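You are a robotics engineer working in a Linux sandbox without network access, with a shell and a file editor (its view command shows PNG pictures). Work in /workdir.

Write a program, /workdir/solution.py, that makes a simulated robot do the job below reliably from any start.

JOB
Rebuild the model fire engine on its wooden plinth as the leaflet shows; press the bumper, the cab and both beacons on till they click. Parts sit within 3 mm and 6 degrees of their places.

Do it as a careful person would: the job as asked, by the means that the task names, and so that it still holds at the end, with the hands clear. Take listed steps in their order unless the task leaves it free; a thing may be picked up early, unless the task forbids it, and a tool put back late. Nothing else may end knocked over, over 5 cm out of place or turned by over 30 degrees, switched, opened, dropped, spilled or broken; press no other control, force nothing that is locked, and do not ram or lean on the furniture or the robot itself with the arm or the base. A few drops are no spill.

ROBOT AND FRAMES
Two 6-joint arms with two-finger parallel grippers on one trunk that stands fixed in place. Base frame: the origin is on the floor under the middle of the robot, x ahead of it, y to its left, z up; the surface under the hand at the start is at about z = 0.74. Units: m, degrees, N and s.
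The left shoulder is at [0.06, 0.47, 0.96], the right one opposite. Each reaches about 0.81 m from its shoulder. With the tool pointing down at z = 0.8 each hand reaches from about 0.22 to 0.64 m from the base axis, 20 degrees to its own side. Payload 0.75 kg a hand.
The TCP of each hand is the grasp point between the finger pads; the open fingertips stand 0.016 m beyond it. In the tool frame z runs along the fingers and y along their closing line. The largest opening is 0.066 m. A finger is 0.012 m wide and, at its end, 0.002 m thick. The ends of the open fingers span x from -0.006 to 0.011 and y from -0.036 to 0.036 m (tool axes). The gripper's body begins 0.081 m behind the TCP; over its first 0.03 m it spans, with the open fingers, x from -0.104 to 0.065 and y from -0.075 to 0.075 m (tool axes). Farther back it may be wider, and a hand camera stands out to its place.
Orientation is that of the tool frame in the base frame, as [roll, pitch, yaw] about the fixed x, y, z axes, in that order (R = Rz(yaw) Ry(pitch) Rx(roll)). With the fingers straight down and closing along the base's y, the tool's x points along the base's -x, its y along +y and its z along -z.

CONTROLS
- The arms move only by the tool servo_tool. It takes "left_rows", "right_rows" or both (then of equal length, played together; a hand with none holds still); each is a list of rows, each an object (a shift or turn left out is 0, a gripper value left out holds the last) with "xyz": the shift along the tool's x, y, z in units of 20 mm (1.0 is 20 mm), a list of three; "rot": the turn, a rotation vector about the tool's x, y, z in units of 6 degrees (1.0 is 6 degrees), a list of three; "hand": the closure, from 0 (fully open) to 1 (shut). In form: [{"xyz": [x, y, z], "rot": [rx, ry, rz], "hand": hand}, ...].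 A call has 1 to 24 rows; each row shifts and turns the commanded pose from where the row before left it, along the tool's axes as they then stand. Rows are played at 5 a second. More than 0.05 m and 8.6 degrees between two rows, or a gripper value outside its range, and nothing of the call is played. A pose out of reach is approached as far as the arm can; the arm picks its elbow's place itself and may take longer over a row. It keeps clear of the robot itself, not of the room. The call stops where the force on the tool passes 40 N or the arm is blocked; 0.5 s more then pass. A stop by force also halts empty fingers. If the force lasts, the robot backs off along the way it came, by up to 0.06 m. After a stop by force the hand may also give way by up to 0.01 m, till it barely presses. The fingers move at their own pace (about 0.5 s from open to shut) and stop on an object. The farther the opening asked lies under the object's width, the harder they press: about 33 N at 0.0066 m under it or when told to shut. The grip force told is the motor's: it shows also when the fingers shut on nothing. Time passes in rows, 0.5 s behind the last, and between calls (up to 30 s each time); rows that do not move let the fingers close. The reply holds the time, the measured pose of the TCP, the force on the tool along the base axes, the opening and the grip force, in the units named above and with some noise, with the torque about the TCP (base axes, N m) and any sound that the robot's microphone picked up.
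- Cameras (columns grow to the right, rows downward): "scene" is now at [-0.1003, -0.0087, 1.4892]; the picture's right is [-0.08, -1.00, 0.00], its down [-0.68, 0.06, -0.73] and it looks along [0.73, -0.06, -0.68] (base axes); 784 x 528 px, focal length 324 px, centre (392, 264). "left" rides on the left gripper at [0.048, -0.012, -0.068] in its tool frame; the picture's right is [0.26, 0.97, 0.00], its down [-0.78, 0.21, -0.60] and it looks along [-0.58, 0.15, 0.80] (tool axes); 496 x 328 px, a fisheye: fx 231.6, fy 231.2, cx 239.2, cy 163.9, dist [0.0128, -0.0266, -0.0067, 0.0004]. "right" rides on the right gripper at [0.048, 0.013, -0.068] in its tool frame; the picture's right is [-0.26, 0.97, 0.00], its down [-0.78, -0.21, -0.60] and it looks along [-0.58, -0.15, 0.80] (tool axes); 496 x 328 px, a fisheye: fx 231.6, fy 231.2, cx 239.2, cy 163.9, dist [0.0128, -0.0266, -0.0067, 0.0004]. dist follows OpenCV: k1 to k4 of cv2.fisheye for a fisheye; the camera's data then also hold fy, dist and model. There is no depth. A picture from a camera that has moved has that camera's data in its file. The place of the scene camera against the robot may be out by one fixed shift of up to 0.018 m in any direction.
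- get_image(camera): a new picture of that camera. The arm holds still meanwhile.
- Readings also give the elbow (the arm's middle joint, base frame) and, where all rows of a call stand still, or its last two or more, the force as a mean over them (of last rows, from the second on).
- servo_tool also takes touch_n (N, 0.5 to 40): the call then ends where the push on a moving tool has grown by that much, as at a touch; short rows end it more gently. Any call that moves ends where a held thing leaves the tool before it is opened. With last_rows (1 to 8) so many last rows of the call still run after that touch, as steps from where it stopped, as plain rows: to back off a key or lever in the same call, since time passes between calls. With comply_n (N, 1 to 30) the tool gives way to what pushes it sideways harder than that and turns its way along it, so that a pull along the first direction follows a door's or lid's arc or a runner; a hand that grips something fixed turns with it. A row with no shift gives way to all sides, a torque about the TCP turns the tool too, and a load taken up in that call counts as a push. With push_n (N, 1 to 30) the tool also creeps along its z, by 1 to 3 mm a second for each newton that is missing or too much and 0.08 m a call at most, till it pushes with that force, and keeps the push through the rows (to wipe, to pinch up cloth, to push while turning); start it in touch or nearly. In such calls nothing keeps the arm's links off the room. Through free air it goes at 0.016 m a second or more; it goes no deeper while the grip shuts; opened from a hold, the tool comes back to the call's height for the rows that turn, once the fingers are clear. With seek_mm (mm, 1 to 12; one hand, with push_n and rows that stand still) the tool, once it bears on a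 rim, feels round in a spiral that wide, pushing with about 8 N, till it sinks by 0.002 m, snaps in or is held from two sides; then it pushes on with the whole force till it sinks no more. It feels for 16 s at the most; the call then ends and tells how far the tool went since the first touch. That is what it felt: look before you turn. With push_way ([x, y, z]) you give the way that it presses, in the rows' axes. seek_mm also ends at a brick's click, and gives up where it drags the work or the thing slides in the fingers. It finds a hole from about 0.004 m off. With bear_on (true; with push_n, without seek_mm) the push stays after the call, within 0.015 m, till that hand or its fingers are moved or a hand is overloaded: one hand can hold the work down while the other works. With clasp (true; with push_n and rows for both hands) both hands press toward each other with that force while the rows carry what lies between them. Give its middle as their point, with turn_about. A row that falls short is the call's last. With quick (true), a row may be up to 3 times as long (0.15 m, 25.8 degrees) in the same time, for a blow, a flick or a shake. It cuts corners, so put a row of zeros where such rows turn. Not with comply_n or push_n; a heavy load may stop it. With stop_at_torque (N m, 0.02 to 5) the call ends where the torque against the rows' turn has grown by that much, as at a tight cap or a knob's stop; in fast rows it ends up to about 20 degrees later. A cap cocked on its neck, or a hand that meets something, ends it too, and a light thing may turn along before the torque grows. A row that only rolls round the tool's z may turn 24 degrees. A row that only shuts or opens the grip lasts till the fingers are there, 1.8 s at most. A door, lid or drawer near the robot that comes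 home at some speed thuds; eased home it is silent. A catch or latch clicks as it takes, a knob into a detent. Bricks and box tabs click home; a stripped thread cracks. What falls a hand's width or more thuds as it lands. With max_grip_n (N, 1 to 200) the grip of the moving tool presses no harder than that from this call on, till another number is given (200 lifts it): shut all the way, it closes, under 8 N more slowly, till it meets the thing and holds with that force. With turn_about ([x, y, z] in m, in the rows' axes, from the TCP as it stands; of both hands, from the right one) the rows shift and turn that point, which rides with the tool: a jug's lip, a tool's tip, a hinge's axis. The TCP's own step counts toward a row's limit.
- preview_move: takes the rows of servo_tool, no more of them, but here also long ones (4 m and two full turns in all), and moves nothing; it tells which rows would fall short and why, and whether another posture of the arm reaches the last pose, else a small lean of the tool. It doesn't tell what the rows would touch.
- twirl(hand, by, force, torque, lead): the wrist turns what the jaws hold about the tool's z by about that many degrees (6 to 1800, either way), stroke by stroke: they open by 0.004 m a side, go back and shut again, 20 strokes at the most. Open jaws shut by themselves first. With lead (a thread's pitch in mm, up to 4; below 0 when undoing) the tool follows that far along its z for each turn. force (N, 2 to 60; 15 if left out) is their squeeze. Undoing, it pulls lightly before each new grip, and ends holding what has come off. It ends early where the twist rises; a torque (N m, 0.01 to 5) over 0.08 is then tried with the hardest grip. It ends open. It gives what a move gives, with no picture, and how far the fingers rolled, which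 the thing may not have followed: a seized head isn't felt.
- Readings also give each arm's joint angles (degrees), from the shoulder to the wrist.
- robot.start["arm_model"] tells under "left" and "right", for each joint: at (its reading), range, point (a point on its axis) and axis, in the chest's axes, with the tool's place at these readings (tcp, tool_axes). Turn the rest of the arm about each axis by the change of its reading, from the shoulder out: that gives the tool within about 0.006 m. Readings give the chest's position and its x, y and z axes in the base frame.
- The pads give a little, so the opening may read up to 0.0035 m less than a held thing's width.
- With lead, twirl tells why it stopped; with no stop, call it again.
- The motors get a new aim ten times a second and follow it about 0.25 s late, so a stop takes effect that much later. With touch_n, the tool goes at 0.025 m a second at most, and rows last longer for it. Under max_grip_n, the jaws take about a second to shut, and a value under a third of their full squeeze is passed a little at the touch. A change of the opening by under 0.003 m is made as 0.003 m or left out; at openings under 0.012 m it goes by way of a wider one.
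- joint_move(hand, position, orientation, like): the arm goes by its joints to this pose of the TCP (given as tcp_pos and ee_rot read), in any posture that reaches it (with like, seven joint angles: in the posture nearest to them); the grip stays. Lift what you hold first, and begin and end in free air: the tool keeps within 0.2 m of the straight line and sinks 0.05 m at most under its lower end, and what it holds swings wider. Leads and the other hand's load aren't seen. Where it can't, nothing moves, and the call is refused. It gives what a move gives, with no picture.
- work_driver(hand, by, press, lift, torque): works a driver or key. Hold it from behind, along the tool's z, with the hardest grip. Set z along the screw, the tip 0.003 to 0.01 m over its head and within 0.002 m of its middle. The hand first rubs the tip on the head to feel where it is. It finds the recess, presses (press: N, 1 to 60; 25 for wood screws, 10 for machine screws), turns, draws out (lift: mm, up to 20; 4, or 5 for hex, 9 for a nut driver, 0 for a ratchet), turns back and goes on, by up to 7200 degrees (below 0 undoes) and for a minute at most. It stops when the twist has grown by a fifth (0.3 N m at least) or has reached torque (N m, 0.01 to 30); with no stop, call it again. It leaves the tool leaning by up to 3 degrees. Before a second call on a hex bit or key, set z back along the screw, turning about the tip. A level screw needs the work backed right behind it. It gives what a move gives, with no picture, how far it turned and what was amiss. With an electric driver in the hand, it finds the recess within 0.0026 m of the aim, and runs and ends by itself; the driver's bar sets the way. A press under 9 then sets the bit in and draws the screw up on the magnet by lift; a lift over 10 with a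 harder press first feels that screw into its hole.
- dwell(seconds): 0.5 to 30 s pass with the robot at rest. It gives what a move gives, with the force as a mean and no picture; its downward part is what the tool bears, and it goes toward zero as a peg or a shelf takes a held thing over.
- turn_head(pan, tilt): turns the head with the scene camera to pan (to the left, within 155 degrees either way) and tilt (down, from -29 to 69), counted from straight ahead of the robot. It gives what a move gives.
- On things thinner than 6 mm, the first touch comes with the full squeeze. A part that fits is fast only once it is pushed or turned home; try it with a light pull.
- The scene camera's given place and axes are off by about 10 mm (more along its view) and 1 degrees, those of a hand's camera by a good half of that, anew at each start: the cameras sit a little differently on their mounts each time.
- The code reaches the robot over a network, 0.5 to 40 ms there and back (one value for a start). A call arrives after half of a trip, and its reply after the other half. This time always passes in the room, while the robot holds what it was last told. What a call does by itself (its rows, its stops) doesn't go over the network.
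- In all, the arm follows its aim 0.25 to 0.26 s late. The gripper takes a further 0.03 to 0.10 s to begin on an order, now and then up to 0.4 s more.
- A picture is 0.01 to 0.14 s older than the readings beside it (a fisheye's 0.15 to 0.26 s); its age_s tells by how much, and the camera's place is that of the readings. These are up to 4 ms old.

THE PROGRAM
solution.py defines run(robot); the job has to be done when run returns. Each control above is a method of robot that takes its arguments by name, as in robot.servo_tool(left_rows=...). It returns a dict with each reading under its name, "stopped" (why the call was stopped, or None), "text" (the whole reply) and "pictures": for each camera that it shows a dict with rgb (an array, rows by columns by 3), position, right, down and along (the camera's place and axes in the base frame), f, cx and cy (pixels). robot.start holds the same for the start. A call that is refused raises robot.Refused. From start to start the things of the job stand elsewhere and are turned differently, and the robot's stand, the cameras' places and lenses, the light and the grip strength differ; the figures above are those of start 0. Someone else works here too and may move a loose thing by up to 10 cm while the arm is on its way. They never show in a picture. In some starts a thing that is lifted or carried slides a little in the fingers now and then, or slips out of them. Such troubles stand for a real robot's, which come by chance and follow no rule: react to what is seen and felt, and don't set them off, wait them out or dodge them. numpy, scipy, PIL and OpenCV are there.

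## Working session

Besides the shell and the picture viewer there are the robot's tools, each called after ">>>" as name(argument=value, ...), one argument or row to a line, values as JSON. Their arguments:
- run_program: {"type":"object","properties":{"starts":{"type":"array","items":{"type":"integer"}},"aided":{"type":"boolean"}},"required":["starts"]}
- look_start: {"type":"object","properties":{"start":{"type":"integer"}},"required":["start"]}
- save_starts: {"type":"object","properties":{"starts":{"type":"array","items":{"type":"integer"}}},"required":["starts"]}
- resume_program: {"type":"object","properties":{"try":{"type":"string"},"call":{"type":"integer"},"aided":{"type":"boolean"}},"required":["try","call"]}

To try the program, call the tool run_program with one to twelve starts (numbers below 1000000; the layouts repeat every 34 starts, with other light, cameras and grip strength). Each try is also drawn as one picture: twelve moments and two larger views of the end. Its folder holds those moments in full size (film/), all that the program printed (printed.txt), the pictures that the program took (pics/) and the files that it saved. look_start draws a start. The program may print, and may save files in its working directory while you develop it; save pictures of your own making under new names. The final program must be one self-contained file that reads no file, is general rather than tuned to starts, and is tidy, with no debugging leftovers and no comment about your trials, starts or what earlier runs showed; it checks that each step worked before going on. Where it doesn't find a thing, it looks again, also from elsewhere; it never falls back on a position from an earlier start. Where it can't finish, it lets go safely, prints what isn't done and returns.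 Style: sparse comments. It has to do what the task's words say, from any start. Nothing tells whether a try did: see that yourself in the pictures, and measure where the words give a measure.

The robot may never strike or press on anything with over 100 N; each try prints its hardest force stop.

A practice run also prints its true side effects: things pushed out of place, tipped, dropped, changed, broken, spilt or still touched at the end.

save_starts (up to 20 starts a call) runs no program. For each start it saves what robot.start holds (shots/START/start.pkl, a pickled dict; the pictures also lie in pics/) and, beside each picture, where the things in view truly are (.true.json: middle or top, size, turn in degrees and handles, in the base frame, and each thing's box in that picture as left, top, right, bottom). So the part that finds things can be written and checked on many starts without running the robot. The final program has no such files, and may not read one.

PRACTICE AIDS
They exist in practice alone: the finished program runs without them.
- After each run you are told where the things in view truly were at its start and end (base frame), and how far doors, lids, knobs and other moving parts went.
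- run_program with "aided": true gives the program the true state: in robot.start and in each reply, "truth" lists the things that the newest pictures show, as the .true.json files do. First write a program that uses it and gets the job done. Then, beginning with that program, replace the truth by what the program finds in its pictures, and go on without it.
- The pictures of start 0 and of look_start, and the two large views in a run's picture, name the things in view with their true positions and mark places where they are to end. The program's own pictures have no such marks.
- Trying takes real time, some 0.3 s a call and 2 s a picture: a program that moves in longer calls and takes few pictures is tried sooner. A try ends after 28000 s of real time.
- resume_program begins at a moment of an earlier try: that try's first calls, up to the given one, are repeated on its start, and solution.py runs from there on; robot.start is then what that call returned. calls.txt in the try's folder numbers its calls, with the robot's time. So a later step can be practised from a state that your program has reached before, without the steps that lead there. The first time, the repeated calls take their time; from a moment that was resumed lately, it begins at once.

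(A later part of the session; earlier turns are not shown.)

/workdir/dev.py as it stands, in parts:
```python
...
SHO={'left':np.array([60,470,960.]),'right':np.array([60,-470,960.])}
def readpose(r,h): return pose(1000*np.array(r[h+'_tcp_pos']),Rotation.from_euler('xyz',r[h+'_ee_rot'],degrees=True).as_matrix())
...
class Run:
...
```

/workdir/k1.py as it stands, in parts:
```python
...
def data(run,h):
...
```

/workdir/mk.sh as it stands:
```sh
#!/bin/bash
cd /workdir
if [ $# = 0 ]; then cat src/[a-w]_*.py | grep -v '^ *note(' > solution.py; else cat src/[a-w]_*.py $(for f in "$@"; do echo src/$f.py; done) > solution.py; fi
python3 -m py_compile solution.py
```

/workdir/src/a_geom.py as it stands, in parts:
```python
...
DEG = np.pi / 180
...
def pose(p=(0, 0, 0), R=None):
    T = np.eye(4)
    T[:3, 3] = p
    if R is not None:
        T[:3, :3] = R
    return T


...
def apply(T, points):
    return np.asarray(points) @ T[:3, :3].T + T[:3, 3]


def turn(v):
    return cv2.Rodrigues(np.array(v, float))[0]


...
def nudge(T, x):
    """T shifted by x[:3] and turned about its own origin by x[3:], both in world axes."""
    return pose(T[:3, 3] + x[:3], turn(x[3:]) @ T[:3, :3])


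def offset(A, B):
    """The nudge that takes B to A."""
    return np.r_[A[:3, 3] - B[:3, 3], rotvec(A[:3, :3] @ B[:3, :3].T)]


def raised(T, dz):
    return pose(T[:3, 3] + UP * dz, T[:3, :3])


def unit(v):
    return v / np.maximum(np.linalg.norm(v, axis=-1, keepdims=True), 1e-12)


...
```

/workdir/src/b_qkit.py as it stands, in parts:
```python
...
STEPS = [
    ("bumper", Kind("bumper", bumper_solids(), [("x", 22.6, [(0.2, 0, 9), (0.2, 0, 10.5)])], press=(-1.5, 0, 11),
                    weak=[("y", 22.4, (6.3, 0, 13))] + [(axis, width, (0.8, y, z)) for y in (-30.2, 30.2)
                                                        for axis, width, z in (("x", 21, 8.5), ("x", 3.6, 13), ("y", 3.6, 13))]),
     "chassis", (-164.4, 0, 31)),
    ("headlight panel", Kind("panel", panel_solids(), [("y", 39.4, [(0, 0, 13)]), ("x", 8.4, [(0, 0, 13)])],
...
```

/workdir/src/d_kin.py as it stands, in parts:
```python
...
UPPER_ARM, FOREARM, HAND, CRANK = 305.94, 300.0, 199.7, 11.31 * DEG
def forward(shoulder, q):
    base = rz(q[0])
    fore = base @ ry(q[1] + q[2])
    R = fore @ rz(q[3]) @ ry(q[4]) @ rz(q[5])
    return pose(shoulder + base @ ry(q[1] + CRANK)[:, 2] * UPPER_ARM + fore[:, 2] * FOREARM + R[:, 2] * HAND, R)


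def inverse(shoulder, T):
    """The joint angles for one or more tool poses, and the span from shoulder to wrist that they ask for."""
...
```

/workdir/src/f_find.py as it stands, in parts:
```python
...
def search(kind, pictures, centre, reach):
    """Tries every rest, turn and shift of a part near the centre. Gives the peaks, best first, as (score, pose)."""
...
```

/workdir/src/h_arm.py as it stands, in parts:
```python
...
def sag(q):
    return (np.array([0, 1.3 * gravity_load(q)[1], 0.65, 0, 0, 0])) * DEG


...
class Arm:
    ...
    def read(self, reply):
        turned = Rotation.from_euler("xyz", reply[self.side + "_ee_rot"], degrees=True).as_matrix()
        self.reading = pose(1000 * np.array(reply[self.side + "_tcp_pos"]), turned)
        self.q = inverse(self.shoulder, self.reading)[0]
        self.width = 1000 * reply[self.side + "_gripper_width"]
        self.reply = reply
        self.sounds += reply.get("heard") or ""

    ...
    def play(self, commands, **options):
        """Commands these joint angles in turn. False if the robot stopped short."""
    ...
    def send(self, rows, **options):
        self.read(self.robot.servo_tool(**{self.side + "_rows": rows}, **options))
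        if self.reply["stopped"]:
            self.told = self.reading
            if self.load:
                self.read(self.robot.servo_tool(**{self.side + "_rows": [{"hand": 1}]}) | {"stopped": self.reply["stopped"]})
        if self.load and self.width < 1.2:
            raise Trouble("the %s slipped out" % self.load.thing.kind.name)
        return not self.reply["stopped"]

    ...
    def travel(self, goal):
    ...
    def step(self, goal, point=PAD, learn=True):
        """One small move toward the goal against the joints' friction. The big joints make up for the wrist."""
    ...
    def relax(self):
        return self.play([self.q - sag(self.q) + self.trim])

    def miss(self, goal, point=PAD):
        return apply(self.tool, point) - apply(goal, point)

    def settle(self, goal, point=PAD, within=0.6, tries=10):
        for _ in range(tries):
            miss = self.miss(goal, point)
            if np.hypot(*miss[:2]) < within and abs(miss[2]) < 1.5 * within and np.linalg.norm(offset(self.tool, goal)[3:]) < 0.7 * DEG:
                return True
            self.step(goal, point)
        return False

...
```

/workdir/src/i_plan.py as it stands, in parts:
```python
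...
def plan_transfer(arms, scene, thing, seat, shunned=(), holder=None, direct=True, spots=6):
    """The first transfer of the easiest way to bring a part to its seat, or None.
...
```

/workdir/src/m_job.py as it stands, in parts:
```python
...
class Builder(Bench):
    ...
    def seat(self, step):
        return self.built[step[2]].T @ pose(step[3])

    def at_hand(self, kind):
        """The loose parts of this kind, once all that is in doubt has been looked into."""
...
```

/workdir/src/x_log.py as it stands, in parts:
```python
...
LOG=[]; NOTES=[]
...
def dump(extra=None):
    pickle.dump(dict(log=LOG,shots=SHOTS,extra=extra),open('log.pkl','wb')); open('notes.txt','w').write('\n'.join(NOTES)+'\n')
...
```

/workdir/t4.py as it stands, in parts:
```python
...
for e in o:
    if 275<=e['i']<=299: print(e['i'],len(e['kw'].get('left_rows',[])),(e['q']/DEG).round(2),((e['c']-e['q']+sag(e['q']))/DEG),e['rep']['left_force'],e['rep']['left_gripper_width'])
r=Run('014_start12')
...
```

>>> resume_program(
  try="023_start124",
  call=305,
  aided=true,
)

```text
start 124: the program ran to its end; ended at 761 s after 355 calls; force stops 0; side effects: none; picture: runs/026_start124/film.png
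truly, at the start (base frame, m): fire engine chassis middle [0.495, -0.054, 0.784], turned -89.0 degrees; headlight panel middle [0.501, 0.283, 0.757], turned 137.0 degrees; brass bell middle [0.627, 0.247, 0.748], turned -48.0 degrees; siren middle [0.485, 0.171, 0.758], turned -73.0 degrees; cab interior middle [0.334, 0.357, 0.765], turned -51.0 degrees; engine cover middle [0.305, 0.208, 0.761], turned -106.0 degrees; tool locker middle [0.662, -0.337, 0.747], turned 59.0 degrees; yellow ladder middle [0.486, -0.371, 0.755], turned -58.0 degrees; boom cradle middle [0.387, -0.351, 0.767], turned -70.0 degrees; boom turret middle [0.357, -0.294, 0.764], turned -52.0 degrees; main boom middle [0.369, -0.046, 0.758], turned 88.0 degrees; basket boom middle [0.315, -0.07, 0.754], turned -88.0 degrees; rescue basket middle [0.367, -0.413, 0.76], turned 27.0 degrees; front bumper middle [0.506, 0.209, 0.756], turned -93.0 degrees; fire engine cab middle [0.583, 0.344, 0.778], turned 66.0 degrees; amber beacon middle [0.366, 0.194, 0.755], turned -38.0 degrees
truly, at the end (base frame, m): fire engine chassis middle [0.495, -0.054, 0.784], turned -89.0 degrees; headlight panel middle [0.494, 0.104, 0.8], turned -89.0 degrees; brass bell middle [0.627, 0.247, 0.748], turned -48.0 degrees; siren middle [0.464, 0.109, 0.8], turned -88.0 degrees; cab interior middle [0.334, 0.357, 0.765], turned -51.0 degrees; engine cover middle [0.305, 0.207, 0.761], turned -106.0 degrees; tool locker middle [0.662, -0.337, 0.747], turned 59.0 degrees; yellow ladder middle [0.486, -0.371, 0.755], turned -58.0 degrees; boom cradle middle [0.387, -0.351, 0.767], turned -70.0 degrees; boom turret middle [0.357, -0.294, 0.764], turned -52.0 degrees; main boom middle [0.369, -0.046, 0.758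], turned 88.0 degrees; basket boom middle [0.315, -0.07, 0.754], turned -88.0 degrees; rescue basket middle [0.367, -0.413, 0.76], turned 27.0 degrees; front bumper middle [0.494, 0.11, 0.788], turned -89.0 degrees; fire engine cab middle [0.583, 0.344, 0.778], turned 66.0 degrees; amber beacon middle [0.366, 0.194, 0.755], turned -38.0 degrees
built 3 calls 660 pictures 0 troubles []
```

```bash
cd /workdir && ./py /tmp/a7.py 026_start124
```

```text
(no output)
```

View /workdir/v/a.png

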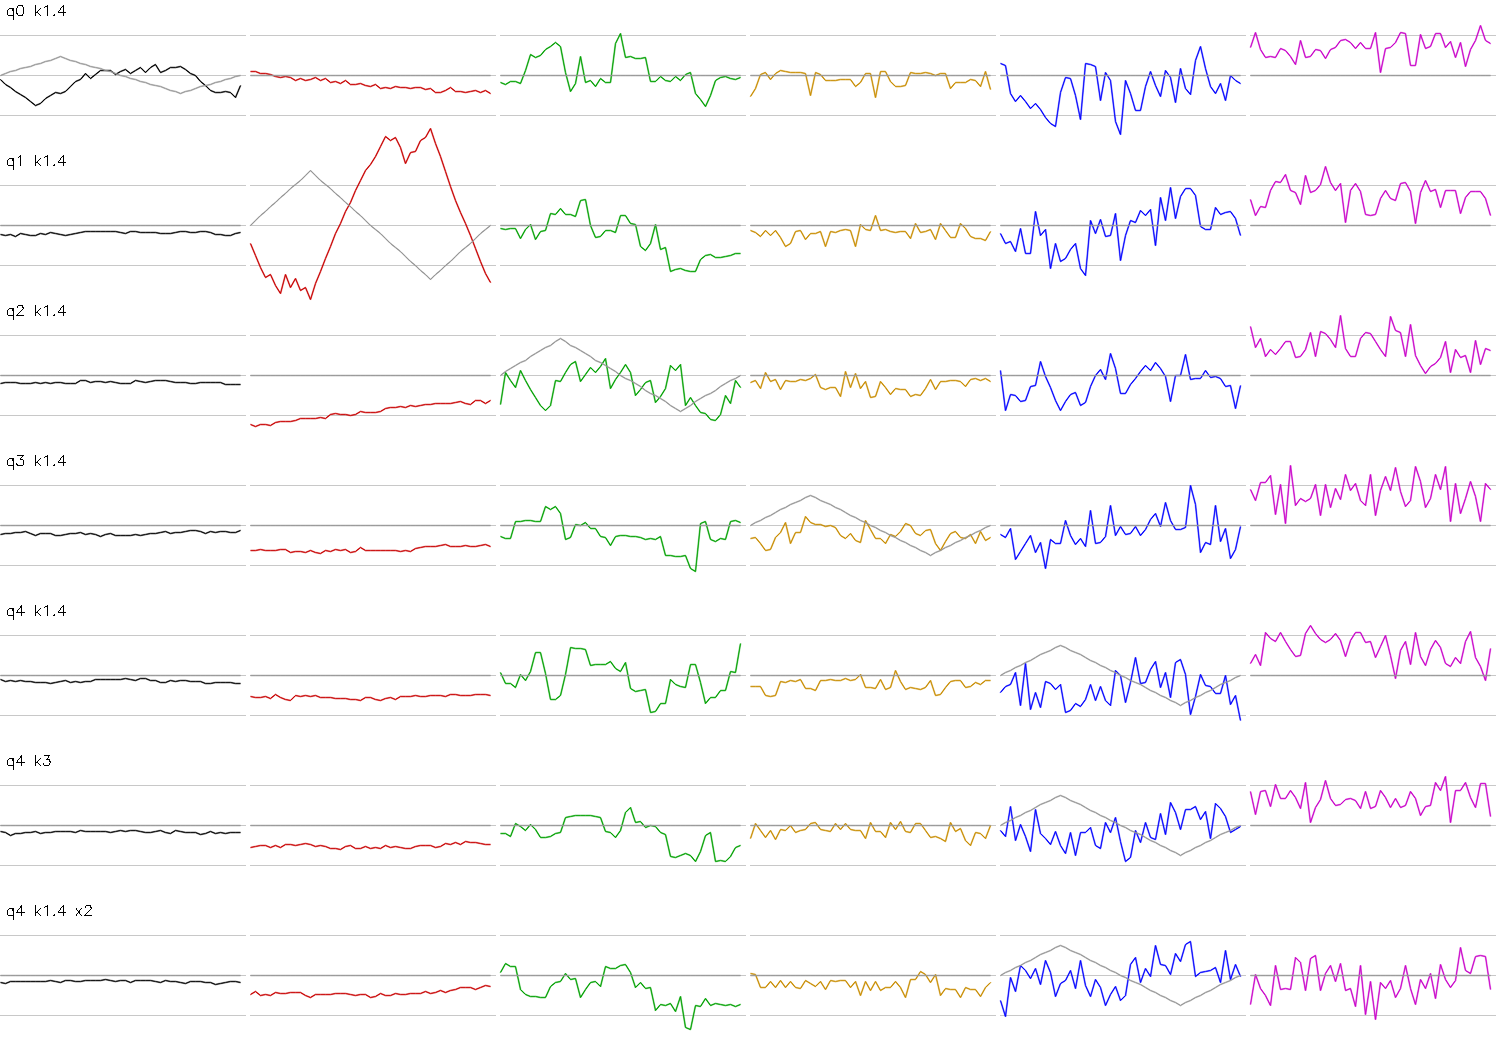

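```bash
cd /workdir && cat > src/y1.py <<'E'
RESUME=('023_start124',305)
def EXPERIMENT(b):
    arm=b.arms[0]; data=[]; rng=np.random.default_rng(1)
    plan=plan_transfer(b.arms,b.scene,b.at_hand(STEPS[3][1])[0],b.seat(STEPS[3]))
    goal=raised(plan.goal@plan.grasp,70)
    arm.travel(goal); arm.settle(goal)
    def go(tag,Ts):
        arm.play([inverse(arm.shoulder,T)[0] for T in Ts]); data.append((tag,inverse(arm.shoulder,Ts[-1])[0],arm.reply))
    arm.relax(); T0=arm.told
    for name,ax in (('z',[0,0,1]),('x',[1,0,0]),('y',[0,1,0])):
        for rep in range(2):
            at=lambda u: nudge(T0,np.r_[0,0,0,np.array(ax)*u*DEG])
            arm.play([inverse(arm.shoulder,T)[0] for T in [nudge(T0,np.r_[0,0,0,rng.normal(0,2*DEG,3)]),at(-3.3-.2*rep),at(-1.5)]])
            for u in np.arange(-1.5,1.5,.06): go('%s%d'%(name,rep),[at(u)])
    pickle.dump(data,open('ramp.pkl','wb'))
E
./mk.sh x_log y1
```

```text
(no output)
```

>>> resume_program(
  try="023_start124",
  call=305,
  aided=true,
)

```text
start 124: the program ran to its end; ended at 648 s after 310 calls; force stops 0; side effects: none; picture: runs/027_start124/film.png
truly, at the start (base frame, m): fire engine chassis middle [0.495, -0.054, 0.784], turned -89.0 degrees; headlight panel middle [0.501, 0.283, 0.757], turned 137.0 degrees; brass bell middle [0.627, 0.247, 0.748], turned -48.0 degrees; siren middle [0.485, 0.171, 0.758], turned -73.0 degrees; cab interior middle [0.334, 0.357, 0.765], turned -51.0 degrees; engine cover middle [0.305, 0.208, 0.761], turned -106.0 degrees; tool locker middle [0.662, -0.337, 0.747], turned 59.0 degrees; yellow ladder middle [0.486, -0.371, 0.755], turned -58.0 degrees; boom cradle middle [0.387, -0.351, 0.767], turned -70.0 degrees; boom turret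 middle [0.357, -0.294, 0.764], turned -52.0 degrees; main boom middle [0.369, -0.046, 0.758], turned 88.0 degrees; basket boom middle [0.315, -0.07, 0.754], turned -88.0 degrees; rescue basket middle [0.367, -0.413, 0.76], turned 27.0 degrees; front bumper middle [0.506, 0.209, 0.756], turned -93.0 degrees; fire engine cab middle [0.583, 0.344, 0.778], turned 66.0 degrees; amber beacon middle [0.366, 0.194, 0.755], turned -38.0 degrees
truly, at the end (base frame, m): fire engine chassis middle [0.495, -0.054, 0.784], turned -89.0 degrees; headlight panel middle [0.494, 0.104, 0.8], turned -89.0 degrees; brass bell middle [0.627, 0.247, 0.748], turned -48.0 degrees; siren middle [0.464, 0.109, 0.8], turned -88.0 degrees; cab interior middle [0.334, 0.357, 0.765], turned -51.0 degrees; engine cover middle [0.305, 0.207, 0.761], turned -106.0 degrees; tool locker middle [0.662, -0.337, 0.747], turned 59.0 degrees; yellow ladder middle [0.486, -0.371, 0.755], turned -58.0 degrees; boom cradle middle [0.387, -0.351, 0.767], turned -70.0 degrees; boom turret middle [0.357, -0.294, 0.764], turned -52.0 degrees; main boom middle [0.369, -0.046, 0.758], turned 88.0 degrees; basket boom middle [0.315, -0.07, 0.754], turned -88.0 degrees; rescue basket middle [0.367, -0.413, 0.76], turned 27.0 degrees; front bumper middle [0.494, 0.11, 0.788], turned -89.0 degrees; fire engine cab middle [0.583, 0.344, 0.778], turned 66.0 degrees; amber beacon middle [0.366, 0.194, 0.755], turned -38.0 degrees
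built 3 calls 615 pictures 0 troubles []
```

```bash
cd /workdir && ./py /tmp/a7.py 027_start124
```

```text
(no output)
```

View /workdir/v/a.png

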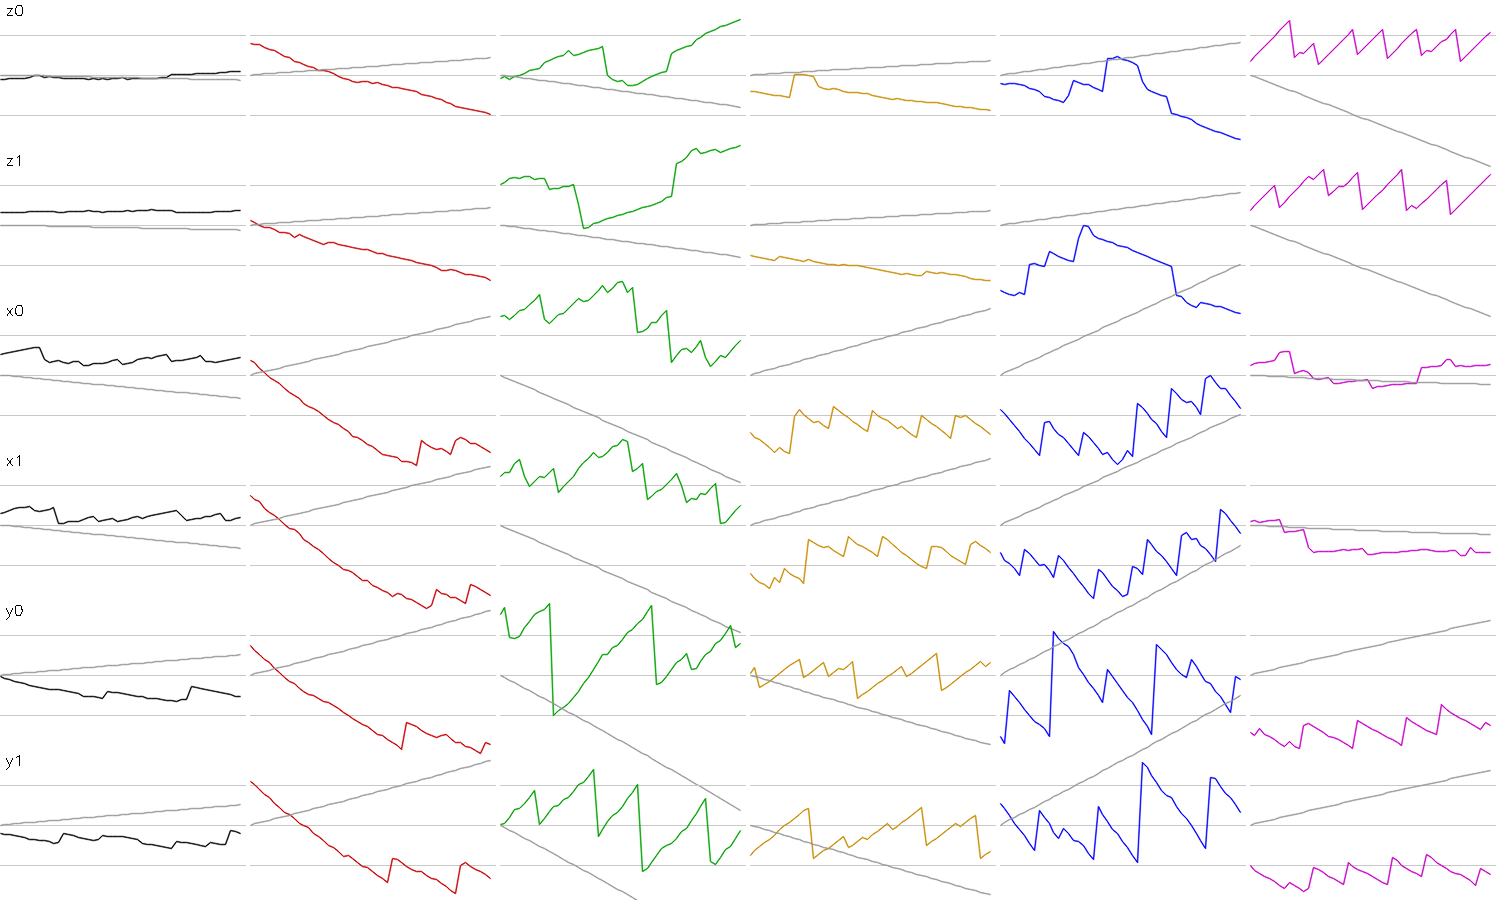

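```bash
cd /workdir && cat > /tmp/a8.py <<'E'
from dev import *
def fused(r):
    q=np.array(r['left_joint angles'])[[0,1,3,4,5,6]]*[-1,1,1,-1,1,-1]*DEG; T=forward(SHO['left'],q)
    J=np.array([offset(forward(SHO['left'],q+e),T) for e in np.eye(6)*1e-5]).T*1e5; w=1/np.r_[[.1]*3,[.05*DEG]*3]
    return q+np.linalg.lstsq(np.vstack([J*w[:,None],np.eye(6)/(.035*DEG)]),np.r_[w*offset(readpose(r,'left'),T),np.zeros(6)],rcond=None)[0]
d=pickle.load(open('runs/027_start124/ramp.pkl','rb'))+[r for r in pickle.load(open('runs/025_start124/ramp.pkl','rb')) if r[0] in('roll','pitch')]
C=np.array([r[1] for r in d]); Q=np.array([fused(r[2]) for r in d]); T=np.array([forward(SHO['left'],c) for c in C]); tags=[r[0] for r in d]
same=np.array([a==b for a,b in zip(tags,tags[1:])])
pickle.dump((C,Q,T,tags),open('/tmp/cq.pkl','wb'))
def proj(M):
    U,_,V=np.linalg.svd(M); return U@V
def rnd(x,s): return np.round(x/s)*s
H={}
for s in (.005,.01,.02):
    H['mat %g'%s]=lambda R,s=s: proj(rnd(R,s))
    H['quat %g'%(s/2)]=lambda R,s=s: Rotation.from_quat(rnd(Rotation.from_matrix(R).as_quat(),s/2)).as_matrix()
    H['eul %g'%s]=lambda R,s=s: Rotation.from_euler('xyz',rnd(Rotation.from_matrix(R).as_euler('xyz'),s)).as_matrix()
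    H['rotvec %g'%s]=lambda R,s=s: Rotation.from_rotvec(rnd(Rotation.from_matrix(R).as_rotvec(),s)).as_matrix()
for s in (.5,1): H['euldeg %g'%s]=lambda R,s=s: Rotation.from_euler('xyz',rnd(Rotation.from_matrix(R).as_euler('xyz'),s*DEG)).as_matrix()
rng=np.random.default_rng(0)
y=(np.diff(Q-C,axis=0)[same])[:,2:]
for name,f in H.items():
    best=[]
    for k in range(150):
        off=turn(rng.uniform(-.3,.3,3)*DEG*(k>0)); T2=T.copy(); T2[:,:3,:3]=off.T@f(off@T[:,:3,:3])
        x=np.diff(inverse(SHO['left'],T2)[0]-C,axis=0)[same][:,2:]
        best.append((x*y).sum()/np.sqrt((x*x).sum()*(y*y).sum()))
    print(name,'%.2f best %.2f'%(best[0],max(best)))
E
time ./py /tmp/a8.py
```

```text
mat 0.005 0.06 best 0.09
quat 0.0025 -0.05 best 0.07
eul 0.005 -0.04 best 0.08
rotvec 0.005 -0.05 best 0.09
mat 0.01 -0.02 best 0.13
quat 0.005 0.11 best 0.12
eul 0.01 0.01 best 0.08
rotvec 0.01 0.01 best 0.12
mat 0.02 0.05 best 0.10
quat 0.01 0.01 best 0.12
eul 0.02 0.00 best 0.09
rotvec 0.02 0.00 best 0.08
euldeg 0.5 0.01 best 0.12
euldeg 1 -0.02 best 0.10
real	0m5.915s
user	0m5.542s
sys	0m0.081s
```

```bash
cd /workdir && cat > /tmp/a9.py <<'E'
from dev import *
exec(open('/tmp/a8.py').read().split("d=pickle")[0])
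def taus(r,q):
    w=lambda q: apply(forward(SHO['left'],q),[0,0,-HAND]); J=np.array([w(q+e)-w(q) for e in np.eye(6)[:3]*1e-5])*1e2
    return J@r['left_force']
d=[]
for a in sys.argv[1:]:
    run,tags=a.split(':'); x=pickle.load(open('runs/%s_start124/ramp.pkl'%run,'rb'))
    if run=='024':
        byt={y[2]['time']:y[2] for y in Run('024_start124').log if y[0]=='servo_tool'}; x=[(str(r[0]),r[1],byt[r[5]]) for r in x]
    d+=[(run+r[0],)+r[1:] for r in x if r[0] in tags.split(',')]
tags=list(dict.fromkeys(r[0] for r in d)); W,H=1500,150
im=np.full((H*len(tags),W,3),255,np.uint8); K=7
for i,tag in enumerate(tags):
    x=[r for r in d if r[0]==tag]
    C=np.array([r[1] for r in x])/DEG; R=np.array([fused(r[2]) for r in x]); t=np.array([taus(r[2],q) for r,q in zip(x,R)]); R/=DEG
    E=R-C-sag(C[0]*DEG)/DEG
    cv2.putText(im,tag,(5,i*H+15),0,.5,(0,0,0))
    for k in range(3):
        for y in (-.5,0,.5): cv2.line(im,(k*500,int(i*H+H/2-y*80)),(k*500+490,int(i*H+H/2-y*80)),(200,200,200))
        for y,col in ((E[:,k],(0,160,0)),(t[:,k]/K,(0,0,255)),(E[:,k]-t[:,k]/K,(255,0,0))):
            pts=np.c_[k*500+np.arange(len(x))*490/len(x),i*H+H/2-y*80].astype(np.int32); cv2.polylines(im,[pts],False,col,1,cv2.LINE_AA)
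cv2.imwrite('v/a.png',im[:,:,::-1])
E
./py /tmp/a9.py 024:1,2,4 025:roll,radial 027:z0,y0
```

```text
(no output)
```

View /workdir/v/a.png

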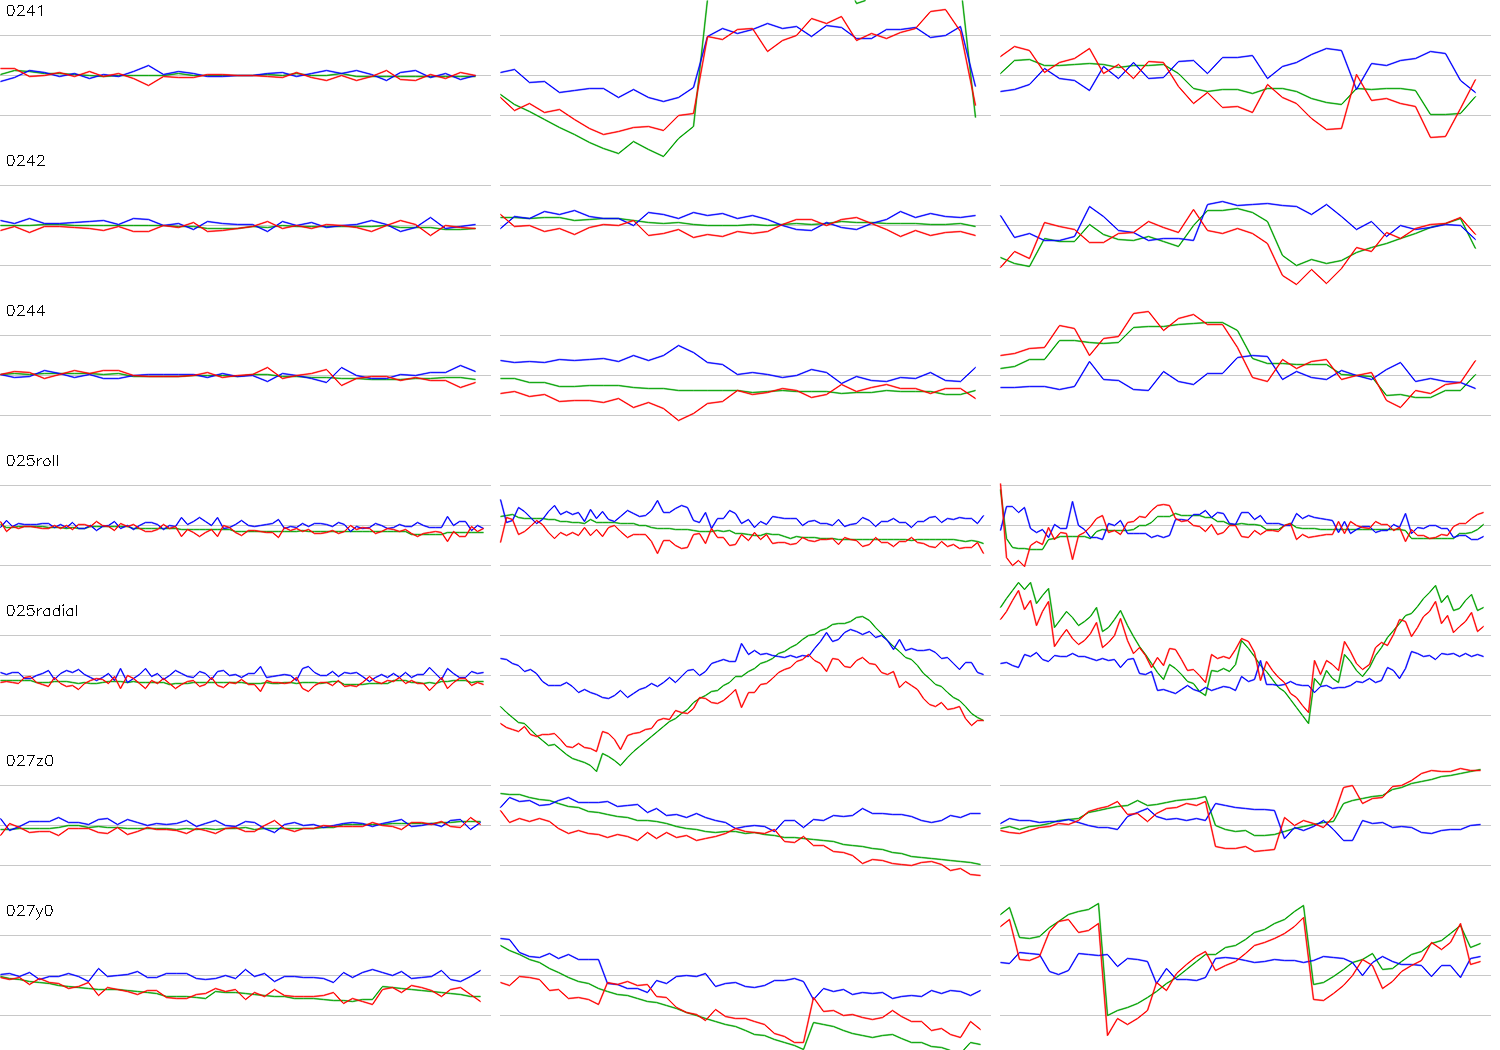

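```bash
cd /workdir && cat > pk.py <<'E'
# peck statistics: pk.py glob...
from dev import *
import re
rows=[]
for f in sorted(sum((glob.glob('runs/%s*/notes.txt'%a) for a in sys.argv[1:]),[])):
    name=None; cur=[]; k=0
    def flush():
        global cur,k
        if cur:
            kind=next(s[1] for s in STEPS if s[0]==name); P=np.array(cur); ok=P[-1,2]<min(kind.entry,7.3)-2.2; tip=min(kind.entry,7.3)
            i=np.argmax(P[:,2]<tip+.3) if (P[:,2]<tip+.3).any() else len(P)-1
            u=0 if i==0 or P[i,2]>tip else (tip-P[i,2])/(P[i-1,2]-P[i,2]); at=P[i]*(1-u)+P[i-1]*u
            rows.append((f[5:-10],name,k,ok,at,len(P))); k+=1; cur=[]
    for l in open(f):
        m=re.search(r'PLAN (.*) (left|right) cost',l)
        if m: flush(); name=m[1]; k=0
        m=re.search(r'down \S+ \[([^\]]*)\]',l)
        if m and 'set down' not in l: cur.append([float(v) for v in m[1].split()])
        else:
            if 'down' not in l and '>>' not in l: flush()
    flush()
for s in STEPS:
    r=[x for x in rows if x[1]==s[0]]; first=[x for x in r if x[2]==0]
    e=np.array([np.hypot(*x[4][:2]) for x in first])
    print('%-16s n %2d first ok %2d pecks %s err med %.2f p90 %.2f'%(s[0],len(first),sum(x[3] for x in first),np.bincount([x[2] for x in r]).tolist(),np.median(e),np.percentile(e,90)),'fail at',[x[4][:2].round(1).tolist() for x in first if not x[3]])
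e=np.array([np.hypot(*x[4][:2]) for x in rows if x[2]==0]); print(np.percentile(e,[50,75,90,97]))
E
./py pk.py 021 022 023
```

```text
bumper           n 17 first ok 14 pecks [17, 3] err med 0.61 p90 1.52 fail at [[0.9, -0.2], [2.9, -1.2], [0.3, -0.5]]
headlight panel  n 17 first ok 15 pecks [17, 2] err med 1.06 p90 1.36 fail at [[-0.6, -1.8], [1.1, -0.1]]
siren            n 15 first ok 12 pecks [15, 3, 1, 1] err med 0.55 p90 1.12 fail at [[2.2, -1.5], [0.5, -0.7], [0.1, -0.2]]
bell             n 14 first ok 11 pecks [14, 3, 3, 3, 2, 2, 2, 1, 1, 1] err med 0.64 p90 1.67 fail at [[0.7, -0.4], [2.2, -1.4], [0.8, -1.0]]
interior         n 13 first ok 12 pecks [13, 1] err med 0.79 p90 1.12 fail at [[0.6, -0.8]]
cab              n 13 first ok 11 pecks [13, 2, 1, 1, 1] err med 0.86 p90 2.74 fail at [[2.8, -1.8], [2.2, -2.0]]
left beacon      n 13 first ok 12 pecks [13, 1] err med 0.77 p90 1.49 fail at [[1.4, 0.6]]
right beacon     n 13 first ok 12 pecks [13, 1] err med 0.61 p90 1.42 fail at [[-0.6, -0.0]]
engine cover     n 13 first ok 12 pecks [13, 1] err med 0.95 p90 1.69 fail at [[0.1, 0.2]]
cradle           n 13 first ok 10 pecks [13, 3, 1, 1, 1, 1, 1, 1] err med 0.68 p90 1.80 fail at [[2.0, -0.2], [1.9, 1.8], [0.3, -0.5]]
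ladder           n 13 first ok 13 pecks [13] err med 0.51 p90 0.80 fail at []
locker           n 13 first ok 11 pecks [13, 2, 1, 1] err med 0.71 p90 1.64 fail at [[-1.0, -0.3], [2.0, 1.0]]
turret           n 13 first ok 12 pecks [13, 1] err med 0.60 p90 1.24 fail at [[0.2, 1.1]]
main boom        n 13 first ok 12 pecks [13, 1] err med 0.50 p90 1.12 fail at [[2.5, 2.2]]
basket boom      n 13 first ok 12 pecks [13, 1, 1, 1, 1, 1, 1, 1, 1, 1, 1, 1, 1, 1] err med 0.53 p90 1.06 fail at [[1.1, 1.0]]
basket           n 13 first ok 11 pecks [13, 2, 1] err med 0.48 p90 1.42 fail at [[1.9, 0.2], [0.4, 0.1]]
[0.67 1.08 1.51 2.4 ]
```

```bash
cd /workdir && cat > src/y1.py <<'E'
RESUME=('023_start124',305)
def EXPERIMENT(b):
    arm=b.arms[0]; data=[]; rng=np.random.default_rng(1)
    plan=plan_transfer(b.arms,b.scene,b.at_hand(STEPS[3][1])[0],b.seat(STEPS[3]))
    goal=raised(plan.goal@plan.grasp,45); P=np.array([3.9,0,22.5])
    arm.travel(goal)
    def shift(d): arm.play([inverse(arm.shoulder,pose(d)@arm.told)[0]])
    for trial in range(14):
        for pol in 'ABCE':
            g=pose([*rng.uniform(-4,4,2),0])@goal; n=len(LOG)
            arm.settle(raised(g,4),P,within=.8,tries=6); ok=arm.settle(raised(g,2),P,within=.45); n1=len(LOG)
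            path=[arm.miss(g,P)]
            if pol in 'BC': arm.relax(); path.append(arm.miss(g,P))
            base=arm.q-sag(arm.q)+arm.trim
            for k in range(14):
                if pol=='A': arm.step(raised(g,.5-1.5*k),P,learn=False)
                if pol=='B': shift([0,0,-1.2])
                if pol=='C': shift([*(-.4*arm.miss(g,P)[:2]),-1.2])
                if pol=='E': arm.play([base+np.eye(6)[1]*(.6+.15*k)*DEG])
                path.append(arm.miss(g,P))
                if path[-1][2]<-2: break
            data.append((pol,ok,n1-n,np.array(path)))
    pickle.dump(data,open('bench.pkl','wb'))
E
./mk.sh x_log y1
cat > bn.py <<'E'
from dev import *
d=pickle.load(open('runs/%s/bench.pkl'%sys.argv[1],'rb')); rad=unit(np.array([float(v) for v in (sys.argv[2:4] or (.75,-.66))])); F=np.array([rad,[-rad[1],rad[0]]])
for pol in dict.fromkeys(r[0] for r in d):
    x=[r for r in d if r[0]==pol]; out=[]
    for _,ok,n,P in x:
        row=[F@P[0,:2]]
        for h in (0,-1.5):
            i=np.argmax(P[:,2]<h) if (P[:,2]<h).any() else len(P)-1; u=0 if i==0 or P[i,2]>h else (h-P[i,2])/(P[i-1,2]-P[i,2]); row.append(F@(P[i]*(1-u)+P[i-1]*u)[:2])
        out.append(np.ravel(row))
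    out=np.array(out); e=np.hypot(out[:,2],out[:,3])
    print(pol,'n',len(x),'settled %.2f in %.1f, steps %.1f'%(np.mean([r[1] for r in x]),np.mean([r[2] for r in x]),np.mean([len(r[3]) for r in x])),'mean',out.mean(0),'sd',out.std(0),'err med %.2f rms %.2f max %.2f'%(np.median(e),np.sqrt((e**2).mean()),e.max()))
E
```

```text
(no output)
```

>>> resume_program(
  try="023_start124",
  call=305,
  aided=true,
)

```text
start 124: the program ran to its end; ended at 1154 s after 995 calls; force stops 0; side effects: none; picture: runs/028_start124/film.png
truly, at the start (base frame, m): fire engine chassis middle [0.495, -0.054, 0.784], turned -89.0 degrees; headlight panel middle [0.501, 0.283, 0.757], turned 137.0 degrees; brass bell middle [0.627, 0.247, 0.748], turned -48.0 degrees; siren middle [0.485, 0.171, 0.758], turned -73.0 degrees; cab interior middle [0.334, 0.357, 0.765], turned -51.0 degrees; engine cover middle [0.305, 0.208, 0.761], turned -106.0 degrees; tool locker middle [0.662, -0.337, 0.747], turned 59.0 degrees; yellow ladder middle [0.486, -0.371, 0.755], turned -58.0 degrees; boom cradle middle [0.387, -0.351, 0.767], turned -70.0 degrees; boom turret middle [0.357, -0.294, 0.764], turned -52.0 degrees; main boom middle [0.369, -0.046, 0.758], turned 88.0 degrees; basket boom middle [0.315, -0.07, 0.754], turned -88.0 degrees; rescue basket middle [0.367, -0.413, 0.76], turned 27.0 degrees; front bumper middle [0.506, 0.209, 0.756], turned -93.0 degrees; fire engine cab middle [0.583, 0.344, 0.778], turned 66.0 degrees; amber beacon middle [0.366, 0.194, 0.755], turned -38.0 degrees
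truly, at the end (base frame, m): fire engine chassis middle [0.495, -0.054, 0.784], turned -89.0 degrees; headlight panel middle [0.494, 0.104, 0.8], turned -89.0 degrees; brass bell middle [0.627, 0.247, 0.748], turned -48.0 degrees; siren middle [0.464, 0.109, 0.8], turned -88.0 degrees; cab interior middle [0.334, 0.357, 0.765], turned -51.0 degrees; engine cover middle [0.305, 0.207, 0.761], turned -106.0 degrees; tool locker middle [0.662, -0.337, 0.747], turned 59.0 degrees; yellow ladder middle [0.486, -0.371, 0.755], turned -58.0 degrees; boom cradle middle [0.387, -0.351, 0.767], turned -70.0 degrees; boom turret middle [0.357, -0.294, 0.764], turned -52.0 degrees; main boom middle [0.369, -0.046, 0.758], turned 88.0 degrees; basket boom middle [0.315, -0.07, 0.754], turned -88.0 degrees; rescue basket middle [0.367, -0.413, 0.76], turned 27.0 degrees; front bumper middle [0.494, 0.11, 0.788], turned -89.0 degrees; fire engine cab middle [0.583, 0.344, 0.778], turned 66.0 degrees; amber beacon middle [0.366, 0.194, 0.755], turned -38.0 degrees
built 3 calls 1300 pictures 0 troubles []
```

```bash
cd /workdir && ./py bn.py 028_start124
```

```text
A n 14 settled 0.57 in 10.6, steps 4.9 mean [ 0.53  0.09  1.28 -0.14  1.23 -0.11] sd [0.61 0.2  0.79 0.3  0.76 0.37] err med 1.20 rms 1.54 max 3.06
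B n 14 settled 0.43 in 10.8, steps 14.6 mean [ 0.05 -0.01  2.97 -0.42  3.55 -0.53] sd [0.75 0.29 1.73 0.33 1.2  0.36] err med 3.24 rms 3.48 max 4.95
C n 14 settled 0.57 in 10.4, steps 8.4 mean [ 0.49 -0.01  1.02 -0.27  0.69 -0.31] sd [0.9  0.22 0.74 0.28 0.59 0.26] err med 0.85 rms 1.32 max 3.01
E n 14 settled 0.57 in 9.1, steps 6.1 mean [ 0.66  0.01  0.66 -0.1   0.42 -0.13] sd [0.93 0.27 1.41 0.3  1.42 0.25] err med 0.80 rms 1.59 max 3.74
```

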